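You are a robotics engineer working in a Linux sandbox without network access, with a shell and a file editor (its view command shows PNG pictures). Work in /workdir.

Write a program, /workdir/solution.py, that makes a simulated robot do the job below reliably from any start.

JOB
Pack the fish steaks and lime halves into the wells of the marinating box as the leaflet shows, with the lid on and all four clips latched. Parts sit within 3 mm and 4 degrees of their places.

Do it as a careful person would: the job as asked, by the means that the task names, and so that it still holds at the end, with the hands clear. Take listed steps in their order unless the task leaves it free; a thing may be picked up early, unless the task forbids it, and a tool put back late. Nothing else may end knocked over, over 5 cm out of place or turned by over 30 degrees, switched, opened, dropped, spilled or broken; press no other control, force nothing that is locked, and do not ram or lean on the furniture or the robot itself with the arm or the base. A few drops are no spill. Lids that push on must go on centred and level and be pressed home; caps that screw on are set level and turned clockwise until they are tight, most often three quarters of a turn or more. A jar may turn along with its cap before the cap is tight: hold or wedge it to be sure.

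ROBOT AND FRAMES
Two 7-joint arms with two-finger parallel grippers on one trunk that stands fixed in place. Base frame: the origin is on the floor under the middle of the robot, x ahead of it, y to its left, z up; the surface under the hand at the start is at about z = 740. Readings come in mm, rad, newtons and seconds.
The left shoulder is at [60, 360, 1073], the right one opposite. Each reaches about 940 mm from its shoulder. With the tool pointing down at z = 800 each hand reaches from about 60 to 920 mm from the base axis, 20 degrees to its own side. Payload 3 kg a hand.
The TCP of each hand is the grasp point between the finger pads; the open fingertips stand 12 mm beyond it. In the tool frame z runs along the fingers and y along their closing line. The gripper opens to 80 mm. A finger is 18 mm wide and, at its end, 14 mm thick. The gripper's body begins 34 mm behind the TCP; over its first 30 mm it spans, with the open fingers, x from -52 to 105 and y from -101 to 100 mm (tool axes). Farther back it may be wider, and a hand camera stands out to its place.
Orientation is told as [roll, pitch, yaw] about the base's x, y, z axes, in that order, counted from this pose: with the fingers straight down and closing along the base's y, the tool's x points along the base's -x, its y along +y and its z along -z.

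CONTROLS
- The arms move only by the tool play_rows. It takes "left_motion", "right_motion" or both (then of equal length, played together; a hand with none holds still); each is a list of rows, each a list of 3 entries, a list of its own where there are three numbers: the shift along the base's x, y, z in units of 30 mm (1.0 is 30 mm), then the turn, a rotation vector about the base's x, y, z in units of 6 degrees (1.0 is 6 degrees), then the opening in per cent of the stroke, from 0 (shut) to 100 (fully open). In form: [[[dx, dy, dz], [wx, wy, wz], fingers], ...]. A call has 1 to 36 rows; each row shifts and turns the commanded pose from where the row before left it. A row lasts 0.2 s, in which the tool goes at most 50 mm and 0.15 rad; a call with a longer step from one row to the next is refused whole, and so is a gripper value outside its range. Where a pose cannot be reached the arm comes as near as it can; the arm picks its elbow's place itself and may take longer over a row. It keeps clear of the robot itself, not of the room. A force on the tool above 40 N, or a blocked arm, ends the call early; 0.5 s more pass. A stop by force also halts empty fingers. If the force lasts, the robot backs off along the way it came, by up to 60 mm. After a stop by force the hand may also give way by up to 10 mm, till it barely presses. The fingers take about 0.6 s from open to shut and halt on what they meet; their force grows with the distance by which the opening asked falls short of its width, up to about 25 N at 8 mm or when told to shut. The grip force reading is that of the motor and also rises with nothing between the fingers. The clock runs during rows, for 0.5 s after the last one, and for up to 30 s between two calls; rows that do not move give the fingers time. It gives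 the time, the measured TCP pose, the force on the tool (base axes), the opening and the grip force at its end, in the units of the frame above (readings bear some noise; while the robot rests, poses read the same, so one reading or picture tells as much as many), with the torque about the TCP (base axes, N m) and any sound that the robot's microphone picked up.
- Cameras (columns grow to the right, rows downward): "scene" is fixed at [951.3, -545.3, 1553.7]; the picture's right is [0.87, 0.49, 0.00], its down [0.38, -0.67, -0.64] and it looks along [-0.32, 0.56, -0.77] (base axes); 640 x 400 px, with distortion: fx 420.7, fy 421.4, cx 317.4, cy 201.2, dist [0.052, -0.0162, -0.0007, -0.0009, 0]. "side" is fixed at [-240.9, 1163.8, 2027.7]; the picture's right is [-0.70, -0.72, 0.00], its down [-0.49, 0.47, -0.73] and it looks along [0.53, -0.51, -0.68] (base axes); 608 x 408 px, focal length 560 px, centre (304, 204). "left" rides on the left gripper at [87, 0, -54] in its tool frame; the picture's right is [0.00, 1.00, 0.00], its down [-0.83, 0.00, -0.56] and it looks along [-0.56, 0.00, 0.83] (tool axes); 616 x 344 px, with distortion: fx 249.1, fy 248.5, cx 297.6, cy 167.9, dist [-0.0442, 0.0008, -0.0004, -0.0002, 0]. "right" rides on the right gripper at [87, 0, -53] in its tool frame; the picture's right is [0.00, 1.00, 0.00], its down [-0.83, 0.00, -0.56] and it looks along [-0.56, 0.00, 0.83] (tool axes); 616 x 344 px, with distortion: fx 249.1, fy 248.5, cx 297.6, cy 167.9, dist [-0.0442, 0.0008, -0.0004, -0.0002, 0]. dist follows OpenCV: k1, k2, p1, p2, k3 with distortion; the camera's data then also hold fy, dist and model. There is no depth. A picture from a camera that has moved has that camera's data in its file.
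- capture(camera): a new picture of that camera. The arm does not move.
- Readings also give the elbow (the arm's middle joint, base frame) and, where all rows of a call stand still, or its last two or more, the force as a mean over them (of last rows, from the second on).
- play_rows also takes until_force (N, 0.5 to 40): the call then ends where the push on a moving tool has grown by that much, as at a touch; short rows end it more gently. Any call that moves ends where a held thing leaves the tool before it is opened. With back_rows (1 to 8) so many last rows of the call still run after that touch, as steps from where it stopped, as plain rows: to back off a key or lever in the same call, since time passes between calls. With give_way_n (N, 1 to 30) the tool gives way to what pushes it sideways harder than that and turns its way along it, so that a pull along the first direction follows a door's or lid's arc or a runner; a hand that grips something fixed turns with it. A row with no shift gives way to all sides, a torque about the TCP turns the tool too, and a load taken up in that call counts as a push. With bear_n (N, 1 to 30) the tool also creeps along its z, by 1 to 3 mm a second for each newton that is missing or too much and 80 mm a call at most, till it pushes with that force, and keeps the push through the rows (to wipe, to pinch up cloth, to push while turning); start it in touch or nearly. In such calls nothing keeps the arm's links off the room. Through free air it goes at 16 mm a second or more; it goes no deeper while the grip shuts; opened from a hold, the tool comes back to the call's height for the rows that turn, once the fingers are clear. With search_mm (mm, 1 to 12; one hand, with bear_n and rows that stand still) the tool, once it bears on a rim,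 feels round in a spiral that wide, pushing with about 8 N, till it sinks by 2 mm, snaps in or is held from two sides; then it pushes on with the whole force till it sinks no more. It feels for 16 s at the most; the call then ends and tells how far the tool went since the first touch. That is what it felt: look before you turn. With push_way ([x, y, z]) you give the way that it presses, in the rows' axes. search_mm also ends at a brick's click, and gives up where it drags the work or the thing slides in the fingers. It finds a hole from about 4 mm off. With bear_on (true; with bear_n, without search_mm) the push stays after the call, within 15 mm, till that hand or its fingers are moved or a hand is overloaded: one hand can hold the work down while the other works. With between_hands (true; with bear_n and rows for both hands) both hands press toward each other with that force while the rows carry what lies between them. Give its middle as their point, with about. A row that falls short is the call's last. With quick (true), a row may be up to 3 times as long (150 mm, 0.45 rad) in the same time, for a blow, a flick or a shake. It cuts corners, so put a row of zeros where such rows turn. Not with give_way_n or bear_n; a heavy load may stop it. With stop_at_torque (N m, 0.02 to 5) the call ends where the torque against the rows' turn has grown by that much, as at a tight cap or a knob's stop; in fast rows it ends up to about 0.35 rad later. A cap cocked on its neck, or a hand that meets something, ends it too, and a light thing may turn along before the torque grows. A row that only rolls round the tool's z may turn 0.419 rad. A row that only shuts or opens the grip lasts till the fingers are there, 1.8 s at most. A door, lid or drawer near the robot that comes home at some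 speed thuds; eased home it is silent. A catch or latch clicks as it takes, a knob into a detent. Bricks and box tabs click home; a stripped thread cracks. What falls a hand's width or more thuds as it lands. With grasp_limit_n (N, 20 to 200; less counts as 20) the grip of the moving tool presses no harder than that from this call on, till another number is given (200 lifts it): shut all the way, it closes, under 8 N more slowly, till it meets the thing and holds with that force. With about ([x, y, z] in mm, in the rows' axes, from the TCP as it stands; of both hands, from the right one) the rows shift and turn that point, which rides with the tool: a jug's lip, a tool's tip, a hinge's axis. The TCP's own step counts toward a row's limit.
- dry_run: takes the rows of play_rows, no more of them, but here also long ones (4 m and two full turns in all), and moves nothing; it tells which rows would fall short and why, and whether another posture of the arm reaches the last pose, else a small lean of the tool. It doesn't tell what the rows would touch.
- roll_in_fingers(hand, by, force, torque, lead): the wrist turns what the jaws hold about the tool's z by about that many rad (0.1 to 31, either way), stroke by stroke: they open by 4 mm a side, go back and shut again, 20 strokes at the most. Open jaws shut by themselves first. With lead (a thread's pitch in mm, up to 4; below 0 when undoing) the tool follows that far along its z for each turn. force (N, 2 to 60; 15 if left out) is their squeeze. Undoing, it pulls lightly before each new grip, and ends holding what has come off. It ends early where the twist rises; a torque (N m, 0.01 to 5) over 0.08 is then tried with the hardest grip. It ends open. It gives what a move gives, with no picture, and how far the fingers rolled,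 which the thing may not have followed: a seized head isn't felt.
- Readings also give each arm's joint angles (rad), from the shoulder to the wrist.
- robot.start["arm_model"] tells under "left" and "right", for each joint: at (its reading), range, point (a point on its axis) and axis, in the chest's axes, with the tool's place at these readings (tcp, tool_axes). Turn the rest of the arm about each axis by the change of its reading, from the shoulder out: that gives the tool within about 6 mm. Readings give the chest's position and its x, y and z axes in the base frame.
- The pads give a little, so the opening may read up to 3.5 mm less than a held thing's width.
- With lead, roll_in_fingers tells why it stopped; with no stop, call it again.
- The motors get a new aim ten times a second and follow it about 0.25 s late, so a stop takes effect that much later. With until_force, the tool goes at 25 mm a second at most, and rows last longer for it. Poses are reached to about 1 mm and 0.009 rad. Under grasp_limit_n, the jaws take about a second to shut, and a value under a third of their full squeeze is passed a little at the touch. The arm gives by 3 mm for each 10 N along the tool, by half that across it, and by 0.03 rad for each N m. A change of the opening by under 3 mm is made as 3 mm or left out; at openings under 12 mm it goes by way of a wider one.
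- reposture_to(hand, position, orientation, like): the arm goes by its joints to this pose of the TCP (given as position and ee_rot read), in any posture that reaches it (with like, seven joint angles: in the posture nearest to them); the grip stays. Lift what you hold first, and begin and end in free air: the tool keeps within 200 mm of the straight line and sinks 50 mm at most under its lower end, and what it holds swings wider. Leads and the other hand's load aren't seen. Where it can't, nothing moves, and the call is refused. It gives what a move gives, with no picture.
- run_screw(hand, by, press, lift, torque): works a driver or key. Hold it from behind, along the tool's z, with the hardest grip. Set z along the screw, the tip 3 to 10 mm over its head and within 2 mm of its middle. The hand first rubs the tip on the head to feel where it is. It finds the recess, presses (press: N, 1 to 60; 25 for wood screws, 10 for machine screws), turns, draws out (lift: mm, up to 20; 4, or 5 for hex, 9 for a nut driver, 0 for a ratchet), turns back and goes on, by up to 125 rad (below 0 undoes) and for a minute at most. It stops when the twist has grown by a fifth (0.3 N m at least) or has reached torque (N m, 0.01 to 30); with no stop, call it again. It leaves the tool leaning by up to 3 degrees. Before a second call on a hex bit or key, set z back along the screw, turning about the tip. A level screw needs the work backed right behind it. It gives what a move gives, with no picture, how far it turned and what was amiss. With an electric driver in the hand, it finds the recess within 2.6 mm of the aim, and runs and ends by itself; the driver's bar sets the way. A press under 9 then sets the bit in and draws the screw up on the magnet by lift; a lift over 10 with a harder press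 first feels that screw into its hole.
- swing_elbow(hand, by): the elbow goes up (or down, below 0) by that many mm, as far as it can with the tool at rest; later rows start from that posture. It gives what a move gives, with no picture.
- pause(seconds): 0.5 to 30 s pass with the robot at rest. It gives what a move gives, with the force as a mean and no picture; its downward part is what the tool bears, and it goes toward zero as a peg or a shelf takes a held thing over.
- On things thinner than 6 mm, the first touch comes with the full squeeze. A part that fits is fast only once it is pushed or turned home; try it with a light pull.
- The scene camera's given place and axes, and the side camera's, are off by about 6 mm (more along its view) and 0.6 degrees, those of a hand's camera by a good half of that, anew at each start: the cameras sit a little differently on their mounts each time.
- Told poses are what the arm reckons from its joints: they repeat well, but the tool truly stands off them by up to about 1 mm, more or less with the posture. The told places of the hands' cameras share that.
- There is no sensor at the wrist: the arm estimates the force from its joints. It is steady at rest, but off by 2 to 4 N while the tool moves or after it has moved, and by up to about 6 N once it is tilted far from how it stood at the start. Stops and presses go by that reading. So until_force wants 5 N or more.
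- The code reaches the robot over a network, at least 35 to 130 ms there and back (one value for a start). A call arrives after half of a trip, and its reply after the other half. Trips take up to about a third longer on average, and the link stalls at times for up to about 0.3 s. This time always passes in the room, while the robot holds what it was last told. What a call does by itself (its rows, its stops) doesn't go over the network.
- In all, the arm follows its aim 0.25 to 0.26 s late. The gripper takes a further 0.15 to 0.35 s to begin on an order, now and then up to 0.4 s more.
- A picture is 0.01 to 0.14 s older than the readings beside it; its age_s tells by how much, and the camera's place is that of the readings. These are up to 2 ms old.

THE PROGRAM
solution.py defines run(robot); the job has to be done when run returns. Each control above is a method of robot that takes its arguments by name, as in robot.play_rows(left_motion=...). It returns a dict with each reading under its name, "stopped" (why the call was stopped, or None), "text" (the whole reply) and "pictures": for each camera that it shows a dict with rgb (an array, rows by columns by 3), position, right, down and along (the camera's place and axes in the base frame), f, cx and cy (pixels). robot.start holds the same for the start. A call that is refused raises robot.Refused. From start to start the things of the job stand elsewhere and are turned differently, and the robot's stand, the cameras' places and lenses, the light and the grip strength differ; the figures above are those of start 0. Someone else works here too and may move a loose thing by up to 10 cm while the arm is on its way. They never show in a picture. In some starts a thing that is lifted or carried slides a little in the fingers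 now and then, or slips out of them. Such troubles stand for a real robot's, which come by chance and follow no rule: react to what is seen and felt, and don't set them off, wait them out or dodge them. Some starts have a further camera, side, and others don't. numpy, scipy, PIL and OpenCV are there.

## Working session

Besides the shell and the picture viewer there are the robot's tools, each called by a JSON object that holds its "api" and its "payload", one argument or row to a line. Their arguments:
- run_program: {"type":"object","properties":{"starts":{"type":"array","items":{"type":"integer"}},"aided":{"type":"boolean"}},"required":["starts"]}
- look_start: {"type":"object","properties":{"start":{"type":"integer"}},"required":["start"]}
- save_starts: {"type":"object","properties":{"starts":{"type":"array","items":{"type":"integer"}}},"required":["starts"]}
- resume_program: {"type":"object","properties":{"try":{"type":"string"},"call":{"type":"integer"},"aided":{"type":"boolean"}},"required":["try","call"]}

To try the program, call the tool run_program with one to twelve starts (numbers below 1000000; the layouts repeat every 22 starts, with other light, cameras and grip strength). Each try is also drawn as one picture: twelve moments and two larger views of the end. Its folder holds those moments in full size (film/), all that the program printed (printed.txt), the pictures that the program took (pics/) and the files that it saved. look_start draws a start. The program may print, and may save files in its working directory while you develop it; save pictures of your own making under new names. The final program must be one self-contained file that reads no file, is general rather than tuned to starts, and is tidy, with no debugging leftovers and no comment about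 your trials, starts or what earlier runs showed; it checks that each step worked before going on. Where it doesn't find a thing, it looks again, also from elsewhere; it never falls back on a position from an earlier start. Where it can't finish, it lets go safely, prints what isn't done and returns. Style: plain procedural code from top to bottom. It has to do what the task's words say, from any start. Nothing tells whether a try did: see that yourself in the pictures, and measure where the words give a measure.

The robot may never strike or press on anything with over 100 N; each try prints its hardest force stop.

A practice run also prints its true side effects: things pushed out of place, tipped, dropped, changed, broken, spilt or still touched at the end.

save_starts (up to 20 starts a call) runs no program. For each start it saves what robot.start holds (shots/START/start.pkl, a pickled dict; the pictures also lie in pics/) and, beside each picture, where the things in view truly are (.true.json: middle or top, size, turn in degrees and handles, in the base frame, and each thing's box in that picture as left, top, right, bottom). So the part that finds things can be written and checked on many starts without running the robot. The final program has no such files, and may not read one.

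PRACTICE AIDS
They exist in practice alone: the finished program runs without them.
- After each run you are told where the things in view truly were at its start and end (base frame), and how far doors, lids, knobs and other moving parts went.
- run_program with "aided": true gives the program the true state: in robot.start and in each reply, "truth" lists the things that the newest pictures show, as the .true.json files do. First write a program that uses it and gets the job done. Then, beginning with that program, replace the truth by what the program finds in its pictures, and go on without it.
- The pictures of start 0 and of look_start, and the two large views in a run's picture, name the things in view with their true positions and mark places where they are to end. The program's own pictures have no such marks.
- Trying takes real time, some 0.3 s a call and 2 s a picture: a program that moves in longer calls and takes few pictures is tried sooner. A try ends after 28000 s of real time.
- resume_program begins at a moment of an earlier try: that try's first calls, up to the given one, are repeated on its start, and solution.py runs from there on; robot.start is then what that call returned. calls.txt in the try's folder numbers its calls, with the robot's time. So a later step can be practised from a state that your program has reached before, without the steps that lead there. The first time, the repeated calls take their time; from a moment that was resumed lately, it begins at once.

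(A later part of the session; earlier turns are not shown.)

{"api": "run_program", "payload": {
  "starts": [95,98,99,107,118,101]
}}

```text
start 95: the program ran to its end; ended at 1192 s after 632 calls; force stops 0; side effects: none; picture: runs/059_start95/film.png
truly, at the start (base frame, mm): steel marinating box middle [742.0, 238.0, 773.0], turned -145.0 degrees; white upper deck middle [601.0, 555.0, 755.0], turned -97.0 degrees; clear box lid middle [880.0, 667.0, 756.0], turned 80.0 degrees; turmeric rubbed fish steak middle [530.0, -233.0, 750.0], turned -174.0 degrees; turmeric rubbed fish steak middle [495.0, -123.0, 751.0], turned -10.0 degrees; turmeric rubbed fish steak middle [608.0, -35.0, 751.0], turned -90.0 degrees; turmeric rubbed fish steak middle [700.0, -34.0, 751.0], turned 97.0 degrees; turmeric rubbed fish steak middle [480.0, -27.0, 751.0], turned -79.0 degrees; turmeric rubbed fish steak middle [887.0, -75.0, 749.0], turned 82.0 degrees; turmeric rubbed fish steak middle [785.0, 31.0, 751.0], turned 6.0 degrees; turmeric rubbed fish steak middle [724.0, -177.0, 751.0], turned -124.0 degrees; lime half middle [517.0, 230.0, 754.0], turned -85.0 degrees; lime half middle [522.0, 162.0, 754.0], turned -85.0 degrees; front box clip middle [672.0, 337.0, 781.0], turned to 70.0 degrees (shut 0.0, open 70.0); right box clip middle [614.0, 147.0, 781.0], turned to 70.0 degrees (shut 0.0, open 70.0); small steel dish middle [520.0, 196.0, 744.0], turned -85.0 degrees
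truly, at the end (base frame, mm): steel marinating box middle [742.0, 238.0, 773.0], turned -145.0 degrees; white upper deck middle [742.0, 238.0, 787.0], turned -145.0 degrees; clear box lid middle [743.0, 239.0, 816.0], turned 35.0 degrees; turmeric rubbed fish steak middle [777.0, 316.0, 785.0], turned 35.0 degrees; turmeric rubbed fish steak middle [828.0, 245.0, 755.0], turned 36.0 degrees; turmeric rubbed fish steak middle [658.0, 230.0, 755.0], turned -143.0 degrees; turmeric rubbed fish steak middle [707.0, 161.0, 755.0], turned 35.0 degrees; turmeric rubbed fish steak middle [776.0, 315.0, 755.0], turned 34.0 degrees; turmeric rubbed fish steak middle [658.0, 231.0, 785.0], turned 35.0 degrees; turmeric rubbed fish steak middle [708.0, 161.0, 785.0], turned 35.0 degrees; turmeric rubbed fish steak middle [826.0, 246.0, 785.0], turned 35.0 degrees; lime half middle [711.0, 283.0, 786.0], turned -95.0 degrees; lime half middle [774.0, 193.0, 786.0], turned -125.0 degrees; front box clip middle [685.0, 318.0, 798.0], turned to 0.0 degrees (shut 0.0, open 70.0)
truly, parts that move: front box clip turns from 0 (shut) to 70 (open) degrees: 70 at the start, 0 to 70 on the way, 0 at the end; right box clip turns from 0 (shut) to 70 (open) degrees: 70 at the start, 0 to 70 on the way, 0 at the end; left box clip turns from 0 (shut) to 70 (open) degrees: 70 at the start, 0 to 70 on the way, 0 at the end; back box clip turns from 0 (shut) to 70 (open) degrees: 70 at the start, 0.1 to 70 on the way, 0.1 at the end
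Done: the lower steaks
Done: the deck
Done: the lime halves
Trouble with the upper steaks: the right hand was stopped on its way: stopped in row 5 (right hand): the held thing left the tool; the commanded pose is now the measured one
Done: the upper steaks
Trouble with the lid: the left hand was stopped on its way: stopped in row 7 (left hand): the held thing left the tool; the commanded pose is now the measured one
Done: the lid
Done: the clips
Done: the hands

start 98: the program ran to its end; ended at 1076 s after 565 calls; force stops 0; side effects: none; picture: runs/059_start98/film.png
truly, at the start (base frame, mm): steel marinating box middle [695.0, 225.0, 773.0], turned -107.0 degrees; white upper deck middle [564.0, 573.0, 755.0], turned -98.0 degrees; clear box lid middle [823.0, 601.0, 756.0], turned -92.0 degrees; turmeric rubbed fish steak middle [521.0, -207.0, 751.0], turned 115.0 degrees; turmeric rubbed fish steak middle [435.0, -247.0, 750.0], turned 82.0 degrees; turmeric rubbed fish steak middle [666.0, -287.0, 749.0], turned 136.0 degrees; turmeric rubbed fish steak middle [628.0, -106.0, 751.0], turned -125.0 degrees; turmeric rubbed fish steak middle [795.0, -38.0, 750.0], turned -106.0 degrees; turmeric rubbed fish steak middle [903.0, -131.0, 749.0], turned -87.0 degrees; turmeric rubbed fish steak middle [716.0, -14.0, 751.0], turned 82.0 degrees; turmeric rubbed fish steak middle [511.0, -99.0, 751.0], turned -90.0 degrees; lime half middle [510.0, 132.0, 754.0], turned -92.0 degrees; lime half middle [507.0, 64.0, 754.0], turned -92.0 degrees; front box clip middle [578.0, 261.0, 781.0], turned to 70.0 degrees (shut 0.0, open 70.0); steel fish board middle [610.0, -125.0, 741.0], turned -90.0 degrees; small steel dish middle [509.0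, 98.0, 744.0], turned -92.0 degrees
truly, at the end (base frame, mm): steel marinating box middle [694.0, 225.0, 773.0], turned -107.0 degrees; white upper deck middle [693.0, 226.0, 787.0], turned -107.0 degrees; clear box lid middle [693.0, 225.0, 816.0], turned -107.0 degrees; turmeric rubbed fish steak middle [756.0, 282.0, 755.0], turned -107.0 degrees; turmeric rubbed fish steak middle [714.0, 142.0, 755.0], turned 73.0 degrees; turmeric rubbed fish steak middle [756.0, 283.0, 785.0], turned -107.0 degrees; turmeric rubbed fish steak middle [631.0, 169.0, 755.0], turned -107.0 degrees; turmeric rubbed fish steak middle [631.0, 168.0, 785.0], turned -107.0 degrees; turmeric rubbed fish steak middle [714.0, 144.0, 785.0], turned -106.0 degrees; turmeric rubbed fish steak middle [673.0, 308.0, 785.0], turned -107.0 degrees; turmeric rubbed fish steak middle [674.0, 308.0, 755.0], turned 73.0 degrees; lime half middle [641.0, 242.0, 786.0], turned 102.0 degrees; lime half middle [746.0, 210.0, 786.0], turned -4.0 degrees; left box clip middle [733.0, 353.0, 798.0], turned to 0.0 degrees (shut 0.0, open 70.0)
truly, parts that move: front box clip turns from 0 (shut) to 70 (open) degrees: 70 at the start, 0 to 70 on the way, 0 at the end; left box clip turns from 0 (shut) to 70 (open) degrees: 70 at the start, 0 to 70 on the way, 0 at the end; right box clip turns from 0 (shut) to 70 (open) degrees: 70 at the start, 0 to 70 on the way, 0 at the end; back box clip turns from 0 (shut) to 70 (open) degrees: 70 at the start, 0.1 to 70 on the way, 0.1 at the end
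Done: the lower steaks
Done: the deck
Done: the lime halves
Done: the upper steaks
Done: the lid
Done: the clips
Done: the hands

start 99: the program ran to its end; ended at 1061 s after 579 calls; force stops 0; side effects: none; picture: runs/059_start99/film.png
truly, at the start (base frame, mm): steel marinating box middle [646.0, 192.0, 773.0], turned -23.0 degrees; white upper deck middle [472.0, 512.0, 755.0], turned -91.0 degrees; clear box lid middle [832.0, 526.0, 756.0], turned 69.0 degrees; turmeric rubbed fish steak middle [423.0, -131.0, 751.0], turned -174.0 degrees; turmeric rubbed fish steak middle [378.0, -254.0, 750.0], turned 81.0 degrees; turmeric rubbed fish steak middle [517.0, 6.0, 750.0], turned 1.0 degrees; turmeric rubbed fish steak middle [520.0, -180.0, 751.0], turned -98.0 degrees; turmeric rubbed fish steak middle [677.0, -300.0, 749.0], turned 155.0 degrees; turmeric rubbed fish steak middle [600.0, -181.0, 751.0], turned -95.0 degrees; turmeric rubbed fish steak middle [715.0, -6.0, 751.0], turned 77.0 degrees; turmeric rubbed fish steak middle [768.0, -124.0, 749.0], turned -117.0 degrees; lime half middle [439.0, 176.0, 754.0], turned -90.0 degrees; lime half middle [439.0, 108.0, 754.0], turned -90.0 degrees; left box clip middle [501.0, 253.0, 781.0], turned to 70.0 degrees (shut 0.0, open 70.0); back box clip middle [693.0, 304.0, 781.0], turned to 70.0 degrees (shut 0.0, open 70.0); small steel dish middle [439.0, 142.0, 744.0], turned -90.0 degrees
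truly, at the end (base frame, mm): steel marinating box middle [646.0, 192.0, 773.0], turned -23.0 degrees; white upper deck middle [646.0, 193.0, 787.0], turned -23.0 degrees; clear box lid middle [646.0, 192.0, 816.0], turned 157.0 degrees; turmeric rubbed fish steak middle [596.0, 260.0, 755.0], turned 157.0 degrees; turmeric rubbed fish steak middle [562.0, 181.0, 785.0], turned -23.0 degrees; turmeric rubbed fish steak middle [562.0, 181.0, 755.0], turned -24.0 degrees; turmeric rubbed fish steak middle [698.0, 124.0, 755.0], turned -23.0 degrees; turmeric rubbed fish steak middle [729.0, 204.0, 785.0], turned 156.0 degrees; turmeric rubbed fish steak middle [731.0, 204.0, 755.0], turned -23.0 degrees; turmeric rubbed fish steak middle [596.0, 261.0, 785.0], turned -23.0 degrees; turmeric rubbed fish steak middle [696.0, 125.0, 785.0], turned -23.0 degrees; lime half middle [624.0, 142.0, 786.0], turned 171.0 degrees; lime half middle [667.0, 243.0, 786.0], turned 83.0 degrees
truly, parts that move: left box clip turns from 0 (shut) to 70 (open) degrees: 70 at the start, 0 to 70 on the way, 0 at the end; back box clip turns from 0 (shut) to 70 (open) degrees: 70 at the start, 0.1 to 70 on the way, 0.1 at the end; front box clip turns from 0 (shut) to 70 (open) degrees: 70 at the start, 0 to 70 on the way, 0 at the end; right box clip turns from 0 (shut) to 70 (open) degrees: 70 at the start, 0 to 70 on the way, 0 at the end
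Done: the lower steaks
Done: the deck
Done: the lime halves
Done: the upper steaks
Done: the lid
Done: the clips
Done: the hands

start 107: the program ran to its end; ended at 1030 s after 567 calls; force stops 0; side effects: none; picture: runs/059_start107/film.png
truly, at the start (base frame, mm): steel marinating box middle [703.0, 207.0, 773.0], turned -103.0 degrees; white upper deck middle [598.0, 551.0, 755.0], turned -95.0 degrees; clear box lid middle [864.0, 537.0, 756.0], turned -167.0 degrees; turmeric rubbed fish steak middle [518.0, -73.0, 751.0], turned -9.0 degrees; turmeric rubbed fish steak middle [491.0, -289.0, 751.0], turned 56.0 degrees; turmeric rubbed fish steak middle [573.0, -147.0, 751.0], turned -178.0 degrees; turmeric rubbed fish steak middle [657.0, -241.0, 751.0], turned 34.0 degrees; turmeric rubbed fish steak middle [623.0, -36.0, 750.0], turned 122.0 degrees; turmeric rubbed fish steak middle [895.0, -210.0, 749.0], turned 84.0 degrees; turmeric rubbed fish steak middle [813.0, -59.0, 751.0], turned -97.0 degrees; turmeric rubbed fish steak middle [818.0, -273.0, 751.0], turned -100.0 degrees; lime half middle [510.0, 208.0, 754.0], turned -83.0 degrees; lime half middle [519.0, 140.0, 754.0], turned -83.0 degrees; front box clip middle [584.0, 233.0, 781.0], turned to 70.0 degrees (shut 0.0, open 70.0); small steel dish middle [515.0, 174.0, 744.0], turned -83.0 degrees; steel fish board middle [660.0, -175.0, 741.0], turned -90.0 degrees
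truly, at the end (base frame, mm): steel marinating box middle [703.0, 206.0, 773.0], turned -103.0 degrees; white upper deck middle [703.0, 206.0, 787.0], turned -103.0 degrees; clear box lid middle [702.0, 206.0, 816.0], turned -103.0 degrees; turmeric rubbed fish steak middle [676.0, 287.0, 755.0], turned 78.0 degrees; turmeric rubbed fish steak middle [729.0, 126.0, 755.0], turned 77.0 degrees; turmeric rubbed fish steak middle [644.0, 145.0, 755.0], turned -103.0 degrees; turmeric rubbed fish steak middle [677.0, 287.0, 785.0], turned -103.0 degrees; turmeric rubbed fish steak middle [761.0, 269.0, 755.0], turned -102.0 degrees; turmeric rubbed fish steak middle [728.0, 127.0, 785.0], turned 76.0 degrees; turmeric rubbed fish steak middle [645.0, 145.0, 785.0], turned -103.0 degrees; turmeric rubbed fish steak middle [760.0, 267.0, 785.0], turned 77.0 degrees; lime half middle [649.0, 218.0, 786.0], turned 114.0 degrees; lime half middle [756.0, 195.0, 786.0], turned 54.0 degrees; left box clip middle [732.0, 337.0, 798.0], turned to 0.0 degrees (shut 0.0, open 70.0)
truly, parts that move: front box clip turns from 0 (shut) to 70 (open) degrees: 70 at the start, 0 to 70 on the way, 0 at the end; right box clip turns from 0 (shut) to 70 (open) degrees: 70 at the start, 0 to 70 on the way, 0 at the end; left box clip turns from 0 (shut) to 70 (open) degrees: 70 at the start, 0 to 70 on the way, 0 at the end; back box clip turns from 0 (shut) to 70 (open) degrees: 70 at the start, 0.1 to 70 on the way, 0.1 at the end
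Done: the lower steaks
Done: the deck
Done: the lime halves
Done: the upper steaks
Done: the lid
Done: the clips
Done: the hands

start 118: the program ran to its end; ended at 1261 s after 651 calls; force stops 0; side effects: none; picture: runs/059_start118/film.png
truly, at the start (base frame, mm): steel marinating box middle [758.0, 126.0, 773.0], turned -108.0 degrees; white upper deck middle [568.0, 438.0, 755.0], turned 86.0 degrees; clear box lid middle [781.0, 432.0, 756.0], turned -92.0 degrees; turmeric rubbed fish steak middle [510.0, -152.0, 751.0], turned 78.0 degrees; turmeric rubbed fish steak middle [539.0, -366.0, 750.0], turned 79.0 degrees; turmeric rubbed fish steak middle [654.0, -169.0, 751.0], turned 111.0 degrees; turmeric rubbed fish steak middle [634.0, -301.0, 751.0], turned 97.0 degrees; turmeric rubbed fish steak middle [775.0, -164.0, 751.0], turned 8.0 degrees; turmeric rubbed fish steak middle [769.0, -286.0, 751.0], turned -162.0 degrees; turmeric rubbed fish steak middle [911.0, -165.0, 749.0], turned 114.0 degrees; turmeric rubbed fish steak middle [779.0, -379.0, 749.0], turned -10.0 degrees; lime half middle [508.0, 147.0, 754.0], turned -83.0 degrees; lime half middle [517.0, 79.0, 754.0], turned -83.0 degrees; front box clip middle [642.0, 163.0, 781.0], turned to 70.0 degrees (shut 0.0, open 70.0); left box clip middle [805.0, 276.0, 781.0], turned to 70.0 degrees (shut 0.0, open 70.0); small steel dish middle [512.0, 113.0, 744.0], turned -83.0 degrees
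truly, at the end (base frame, mm): steel marinating box middle [717.0, 134.0, 773.0], turned -107.0 degrees; white upper deck middle [717.0, 134.0, 787.0], turned 73.0 degrees; clear box lid middle [717.0, 135.0, 816.0], turned -107.0 degrees; turmeric rubbed fish steak middle [697.0, 217.0, 755.0], turned -107.0 degrees; turmeric rubbed fish steak middle [654.0, 77.0, 755.0], turned 73.0 degrees; turmeric rubbed fish steak middle [780.0, 190.0, 755.0], turned -106.0 degrees; turmeric rubbed fish steak middle [736.0, 51.0, 755.0], turned 74.0 degrees; turmeric rubbed fish steak middle [697.0, 214.0, 785.0], turned -108.0 degrees; turmeric rubbed fish steak middle [778.0, 191.0, 785.0], turned 72.0 degrees; turmeric rubbed fish steak middle [737.0, 52.0, 785.0], turned 74.0 degrees; turmeric rubbed fish steak middle [655.0, 77.0, 785.0], turned 73.0 degrees; lime half middle [664.0, 149.0, 786.0], turned 170.0 degrees; lime half middle [769.0, 118.0, 786.0], turned 6.0 degrees
truly, parts that move: front box clip turns from 0 (shut) to 70 (open) degrees: 70 at the start, 0 to 70 on the way, 0 at the end; left box clip turns from 0 (shut) to 70 (open) degrees: 70 at the start, 0 to 70 on the way, 0 at the end; right box clip turns from 0 (shut) to 70 (open) degrees: 70 at the start, 0 to 70 on the way, 0 at the end; back box clip turns from 0 (shut) to 70 (open) degrees: 70 at the start, 0.1 to 70 on the way, 0.1 at the end
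Done: the lower steaks
Done: the deck
Done: the lime halves
Done: the upper steaks
Done: the lid
Done: the clips
Done: the hands

start 101: the program ran to its end; ended at 1058 s after 571 calls; force stops 0; side effects: none; picture: runs/059_start101/film.png
truly, at the start (base frame, mm): steel marinating box middle [630.0, 151.0, 773.0], turned -114.0 degrees; white upper deck middle [530.0, 506.0, 755.0], turned -88.0 degrees; clear box lid middle [850.0, 503.0, 756.0], turned 78.0 degrees; turmeric rubbed fish steak middle [396.0, -108.0, 751.0], turned 126.0 degrees; turmeric rubbed fish steak middle [504.0, -308.0, 750.0], turned 113.0 degrees; turmeric rubbed fish steak middle [505.0, -77.0, 751.0], turned 46.0 degrees; turmeric rubbed fish steak middle [398.0, -357.0, 749.0], turned 92.0 degrees; turmeric rubbed fish steak middle [798.0, -308.0, 749.0], turned 40.0 degrees; turmeric rubbed fish steak middle [600.0, -231.0, 751.0], turned -95.0 degrees; turmeric rubbed fish steak middle [667.0, -81.0, 751.0], turned 63.0 degrees; turmeric rubbed fish steak middle [595.0, -337.0, 749.0], turned 64.0 degrees; lime half middle [424.0, 101.0, 754.0], turned -95.0 degrees; lime half middle [418.0, 34.0, 754.0], turned -95.0 degrees; left box clip middle [693.0, 295.0, 781.0], turned to 70.0 degrees (shut 0.0, open 70.0); front box clip middle [518.0, 201.0, 781.0], turned to 70.0 degrees (shut 0.0, open 70.0); back box clip middle [741.0, 102.0, 781.0], turned to 70.0 degrees (shut 0.0, open 70.0)
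truly, at the end (base frame, mm): steel marinating box middle [630.0, 151.0, 773.0], turned -114.0 degrees; white upper deck middle [630.0, 151.0, 787.0], turned -114.0 degrees; clear box lid middle [630.0, 151.0, 816.0], turned 65.0 degrees; turmeric rubbed fish steak middle [620.0, 236.0, 755.0], turned -115.0 degrees; turmeric rubbed fish steak middle [698.0, 200.0, 785.0], turned -114.0 degrees; turmeric rubbed fish steak middle [700.0, 201.0, 755.0], turned -115.0 degrees; turmeric rubbed fish steak middle [640.0, 67.0, 755.0], turned 65.0 degrees; turmeric rubbed fish steak middle [639.0, 68.0, 785.0], turned 66.0 degrees; turmeric rubbed fish steak middle [620.0, 236.0, 785.0], turned 66.0 degrees; turmeric rubbed fish steak middle [561.0, 102.0, 755.0], turned 65.0 degrees; turmeric rubbed fish steak middle [562.0, 102.0, 785.0], turned 65.0 degrees; lime half middle [580.0, 173.0, 786.0], turned 106.0 degrees; lime half middle [680.0, 128.0, 786.0], turned -14.0 degrees
truly, parts that move: left box clip turns from 0 (shut) to 70 (open) degrees: 70 at the start, 0 to 70 on the way, 0 at the end; front box clip turns from 0 (shut) to 70 (open) degrees: 70 at the start, 0.1 to 70 on the way, 0.1 at the end; back box clip turns from 0 (shut) to 70 (open) degrees: 70 at the start, 0.1 to 70 on the way, 0.1 at the end; right box clip turns from 0 (shut) to 70 (open) degrees: 70 at the start, 0 to 70 on the way, 0 at the end
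Done: the lower steaks
Done: the deck
Done: the lime halves
Done: the upper steaks
Done: the lid
Done: the clips
Done: the hands
```

```bash
cd /workdir && cat >> ends.txt <<'EOF'
95 742 238 -145 | 742 238 -145 | 743 239 35 | 777 316 785 35, 828 245 755 36, 658 230 755 -143, 707 161 755 35, 776 315 755 34, 658 231 785 35, 708 161 785 35, 826 246 785 35 | 711 283, 774 193
98 694 225 -107 | 693 226 -107 | 693 225 -107 | 756 282 755 -107, 714 142 755 73, 756 283 785 -107, 631 169 755 -107, 631 168 785 -107, 714 144 785 -106, 673 308 785 -107, 674 308 755 73 | 641 242, 746 210
99 646 192 -23 | 646 193 -23 | 646 192 157 | 596 260 755 157, 562 181 785 -23, 562 181 755 -24, 698 124 755 -23, 729 204 785 156, 731 204 755 -23, 596 261 785 -23, 696 125 785 -23 | 624 142, 667 243
107 703 206 -103 | 703 206 -103 | 702 206 -103 | 676 287 755 78, 729 126 755 77, 644 145 755 -103, 677 287 785 -103, 761 269 755 -102, 728 127 785 76, 645 145 785 -103, 760 267 785 77 | 649 218, 756 195
118 717 134 -107 | 717 134 73 | 717 135 -107 | 697 217 755 -107, 654 77 755 73, 780 190 755 -106, 736 51 755 74, 697 214 785 -108, 778 191 785 72, 737 52 785 74, 655 77 785 73 | 664 149, 769 118
101 630 151 -114 | 630 151 -114 | 630 151 65 | 620 236 755 -115, 698 200 785 -114, 700 201 755 -115, 640 67 755 65, 639 68 785 66, 620 236 785 66, 561 102 755 65, 562 102 785 65 | 580 173, 680 128
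EOF
python3 ends.py 90 2>/dev/null | sed -n 8,13p; python3 lf.py 059; python3 - <<'EOF'
import glob,numpy as np
from PIL import Image,ImageDraw
ds=sorted(glob.glob('runs/058*')+glob.glob('runs/059*'))
o=Image.new('RGB',(4*384,3*240))
for i,d in enumerate(ds):
    fs=sorted(glob.glob(d+'/film/*'))
    a,b=[Image.open(f).convert('L') for f in (fs[0],fs[-1])]
    im=Image.merge('RGB',(a,b,b)).resize((384,240),Image.LANCZOS); ImageDraw.Draw(im).text((3,3),d[9:],fill='yellow'); o.paste(im,(i%4*384,i//4*240))
o.save('t.png')
o=Image.new('RGB',(6*230,2*230))
for i,d in enumerate(ds):
    f=sorted(glob.glob(d+'/pics/*left.png'))[-2]
    im=Image.open(f).convert('RGB').crop((128,0,472,344)).resize((230,230)); ImageDraw.Draw(im).text((3,3),d[9:],fill='yellow'); o.paste(im,(i%6*230,i//6*230))
o.save('t_ends.png')
EOF
```

```text
95 deck/lid [0.  1.4] steaks [1.6 1.4 0.2 1.1 0.9 0.6 1.1 1.4] limes [0.5 0.5] | on deck max 1.4 yaw 2.0
98 deck/lid [1.4 1. ] steaks [0.5 0.7 1.3 0.7 0.9 0.6 1.4 1.4] limes [1.  1.2] | on deck max 1.3 yaw 1.0
99 deck/lid [1. 0.] steaks [0.4 0.1 1.6 1.4 0.1 1.4 1.  1.2] limes [0.8 0.6] | on deck max 1.0 yaw 1.0
107 deck/lid [0. 1.] steaks [1.5 1.  0.8 1.6 0.6 1.9 0.6 1.4] limes [0.6 1.5] | on deck max 1.9 yaw 1.0
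118 deck/lid [0. 1.] steaks [0.7 0.6 1.3 1.  2.4 1.5 0.4 0.5] limes [1.2 0.6] | on deck max 2.4 yaw 1.0
101 deck/lid [0. 0.] steaks [0.9 1.3 0.4 0.2 1.  1.3 0.9 1. ] limes [0.4 0.7] | on deck max 1.3 yaw 1.0
059_start101 frame 11 located 4 matched 74 of 80 shift px [0. 0.]
059_start107 frame 11 located 150 matched 194 of 305 shift px [0.  0.1]
059_start118 frame 11 located 61 matched 164 of 180 shift px [0. 0.]
059_start95 frame 11 located 119 matched 356 of 380 shift px [0.  0.1]
059_start98 frame 11 located 128 matched 148 of 376 shift px [0.  0.1]
059_start99 frame 11 located 144 matched 264 of 323 shift px [0. 0.]
```

View /workdir/t.png

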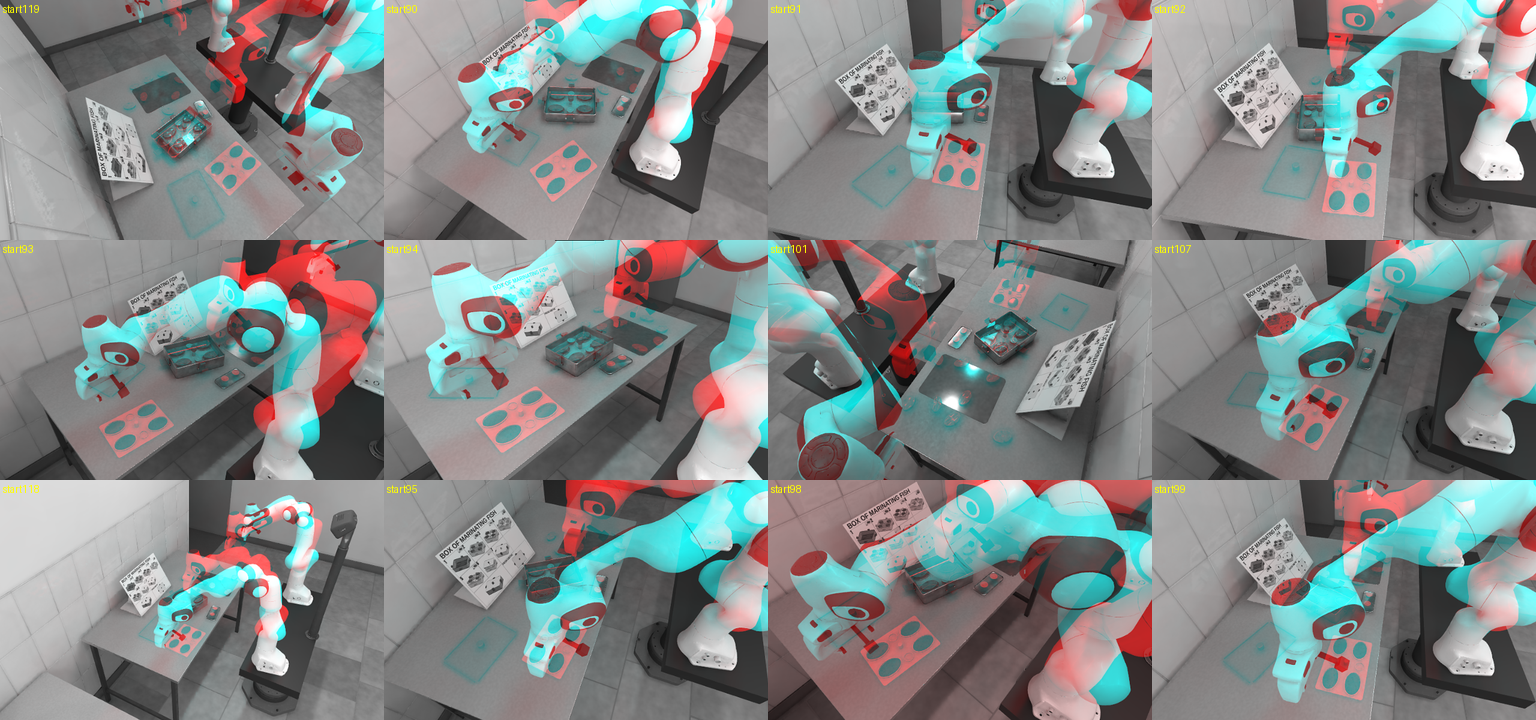

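View /workdir/t_ends.png

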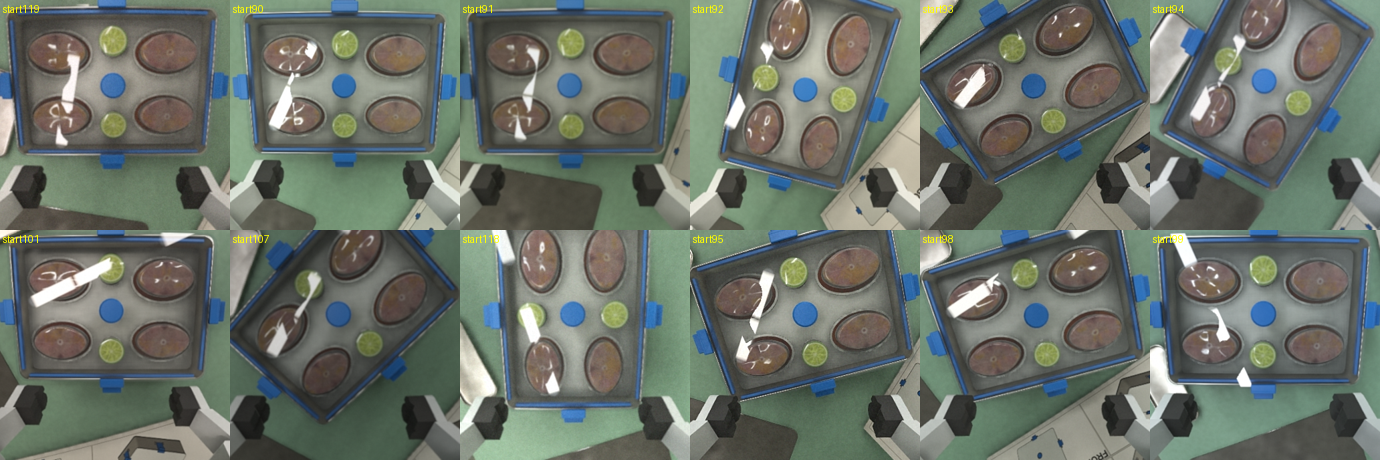

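```bash
cd /workdir && cmp solution.py runs/059_start101/solution.py && cmp solution.py runs/058_start119/solution.py && echo "same file as tested"; grep -nE "truth|pickle|\bopen\(|dlog|DEV|imwrite|\.save|sleep|TODO|start [0-9]" solution.py; grep -nE "^(import|from) |print\(" solution.py; python3 ends.py 2>/dev/null | head -12 | cut -c1-120
```

```text
same file as tested
11:import contextlib
12:import itertools
14:import cv2
15:import numpy as np
16:from scipy.ndimage import gaussian_filter1d
17:from scipy.optimize import minimize
18:from scipy.spatial.distance import cdist
19:from scipy.spatial.transform import Rotation
1537:            return print(f"Done: {name}")
1539:            print(f"Trouble with {name}: {trouble}")
1552:        print(f"Giving up: {trouble}. Not done: " + ", ".join(step[0] for step in steps))
1556:        print("Not done: bringing the hands clear")
66 deck/lid [2.2 1.4] steaks [2.5 1.9 2.1 2.4 1.4 2.4 2.9 3.1] limes [3.5 1.9] | on deck max 1.3 yaw 1.0
67 deck/lid [0. 1.] steaks [0.7 1.4 1.4 1.8 1.5 0.7 1.7 1.4] limes [1.8 2. ] | on deck max 2.0 yaw 1.0
68 deck/lid [0. 0.] steaks [1.6 0.6 1.7 0.7 1.5 2.1 1.  0.6] limes [0. 0.] | on deck max 2.1 yaw 1.0
69 deck/lid [1. 1.] steaks [1.7 0.9 2.8 0.7 0.4 0.5 1.1 1.6] limes [2.  2.3] | on deck max 1.9 yaw 1.0
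70 deck/lid [1. 1.] steaks [1.5 1.2 2.1 0.8 0.7 1.6 0.2 0.6] limes [0.8 1.4] | on deck max 1.2 yaw 1.0
71 deck/lid [1. 1.] steaks [1.5 1.1 1.7 0.9 1.4 2.4 1.  0.6] limes [1.  2.2] | on deck max 1.7 yaw 2.0
72 deck/lid [1. 1.] steaks [1.4 0.8 2.2 1.4 1.4 1.2 0.7 2.2] limes [1.3 0.9] | on deck max 2.5 yaw 1.0
73 deck/lid [0. 0.] steaks [1.6 1.4 0.9 0.9 1.1 0.6 0.9 1.4] limes [0.5 0.5] | on deck max 1.4 yaw 2.0
74 deck/lid [0.  1.4] steaks [1.8 0.9 0.6 0.7 0.4 0.5 1.6 0.5] limes [1.2 1.2] | on deck max 1.6 yaw 2.0
75 deck/lid [1.4 0. ] steaks [0.3 1.8 1.2 2.6 0.5 1.3 3.3 1.5] limes [1.8 1.8] | on deck max 1.9 yaw 2.0
76 deck/lid [1.4 1. ] steaks [1.4 3.  0.9 0.2 1.5 2.  2.2 1.2] limes [0.9 1.9] | on deck max 2.3 yaw 1.0
77 deck/lid [1. 1.] steaks [0.5 0.6 0.5 1.3 0.9 1.  0.6 1.3] limes [1.1 1.2] | on deck max 2.0 yaw 2.0
```

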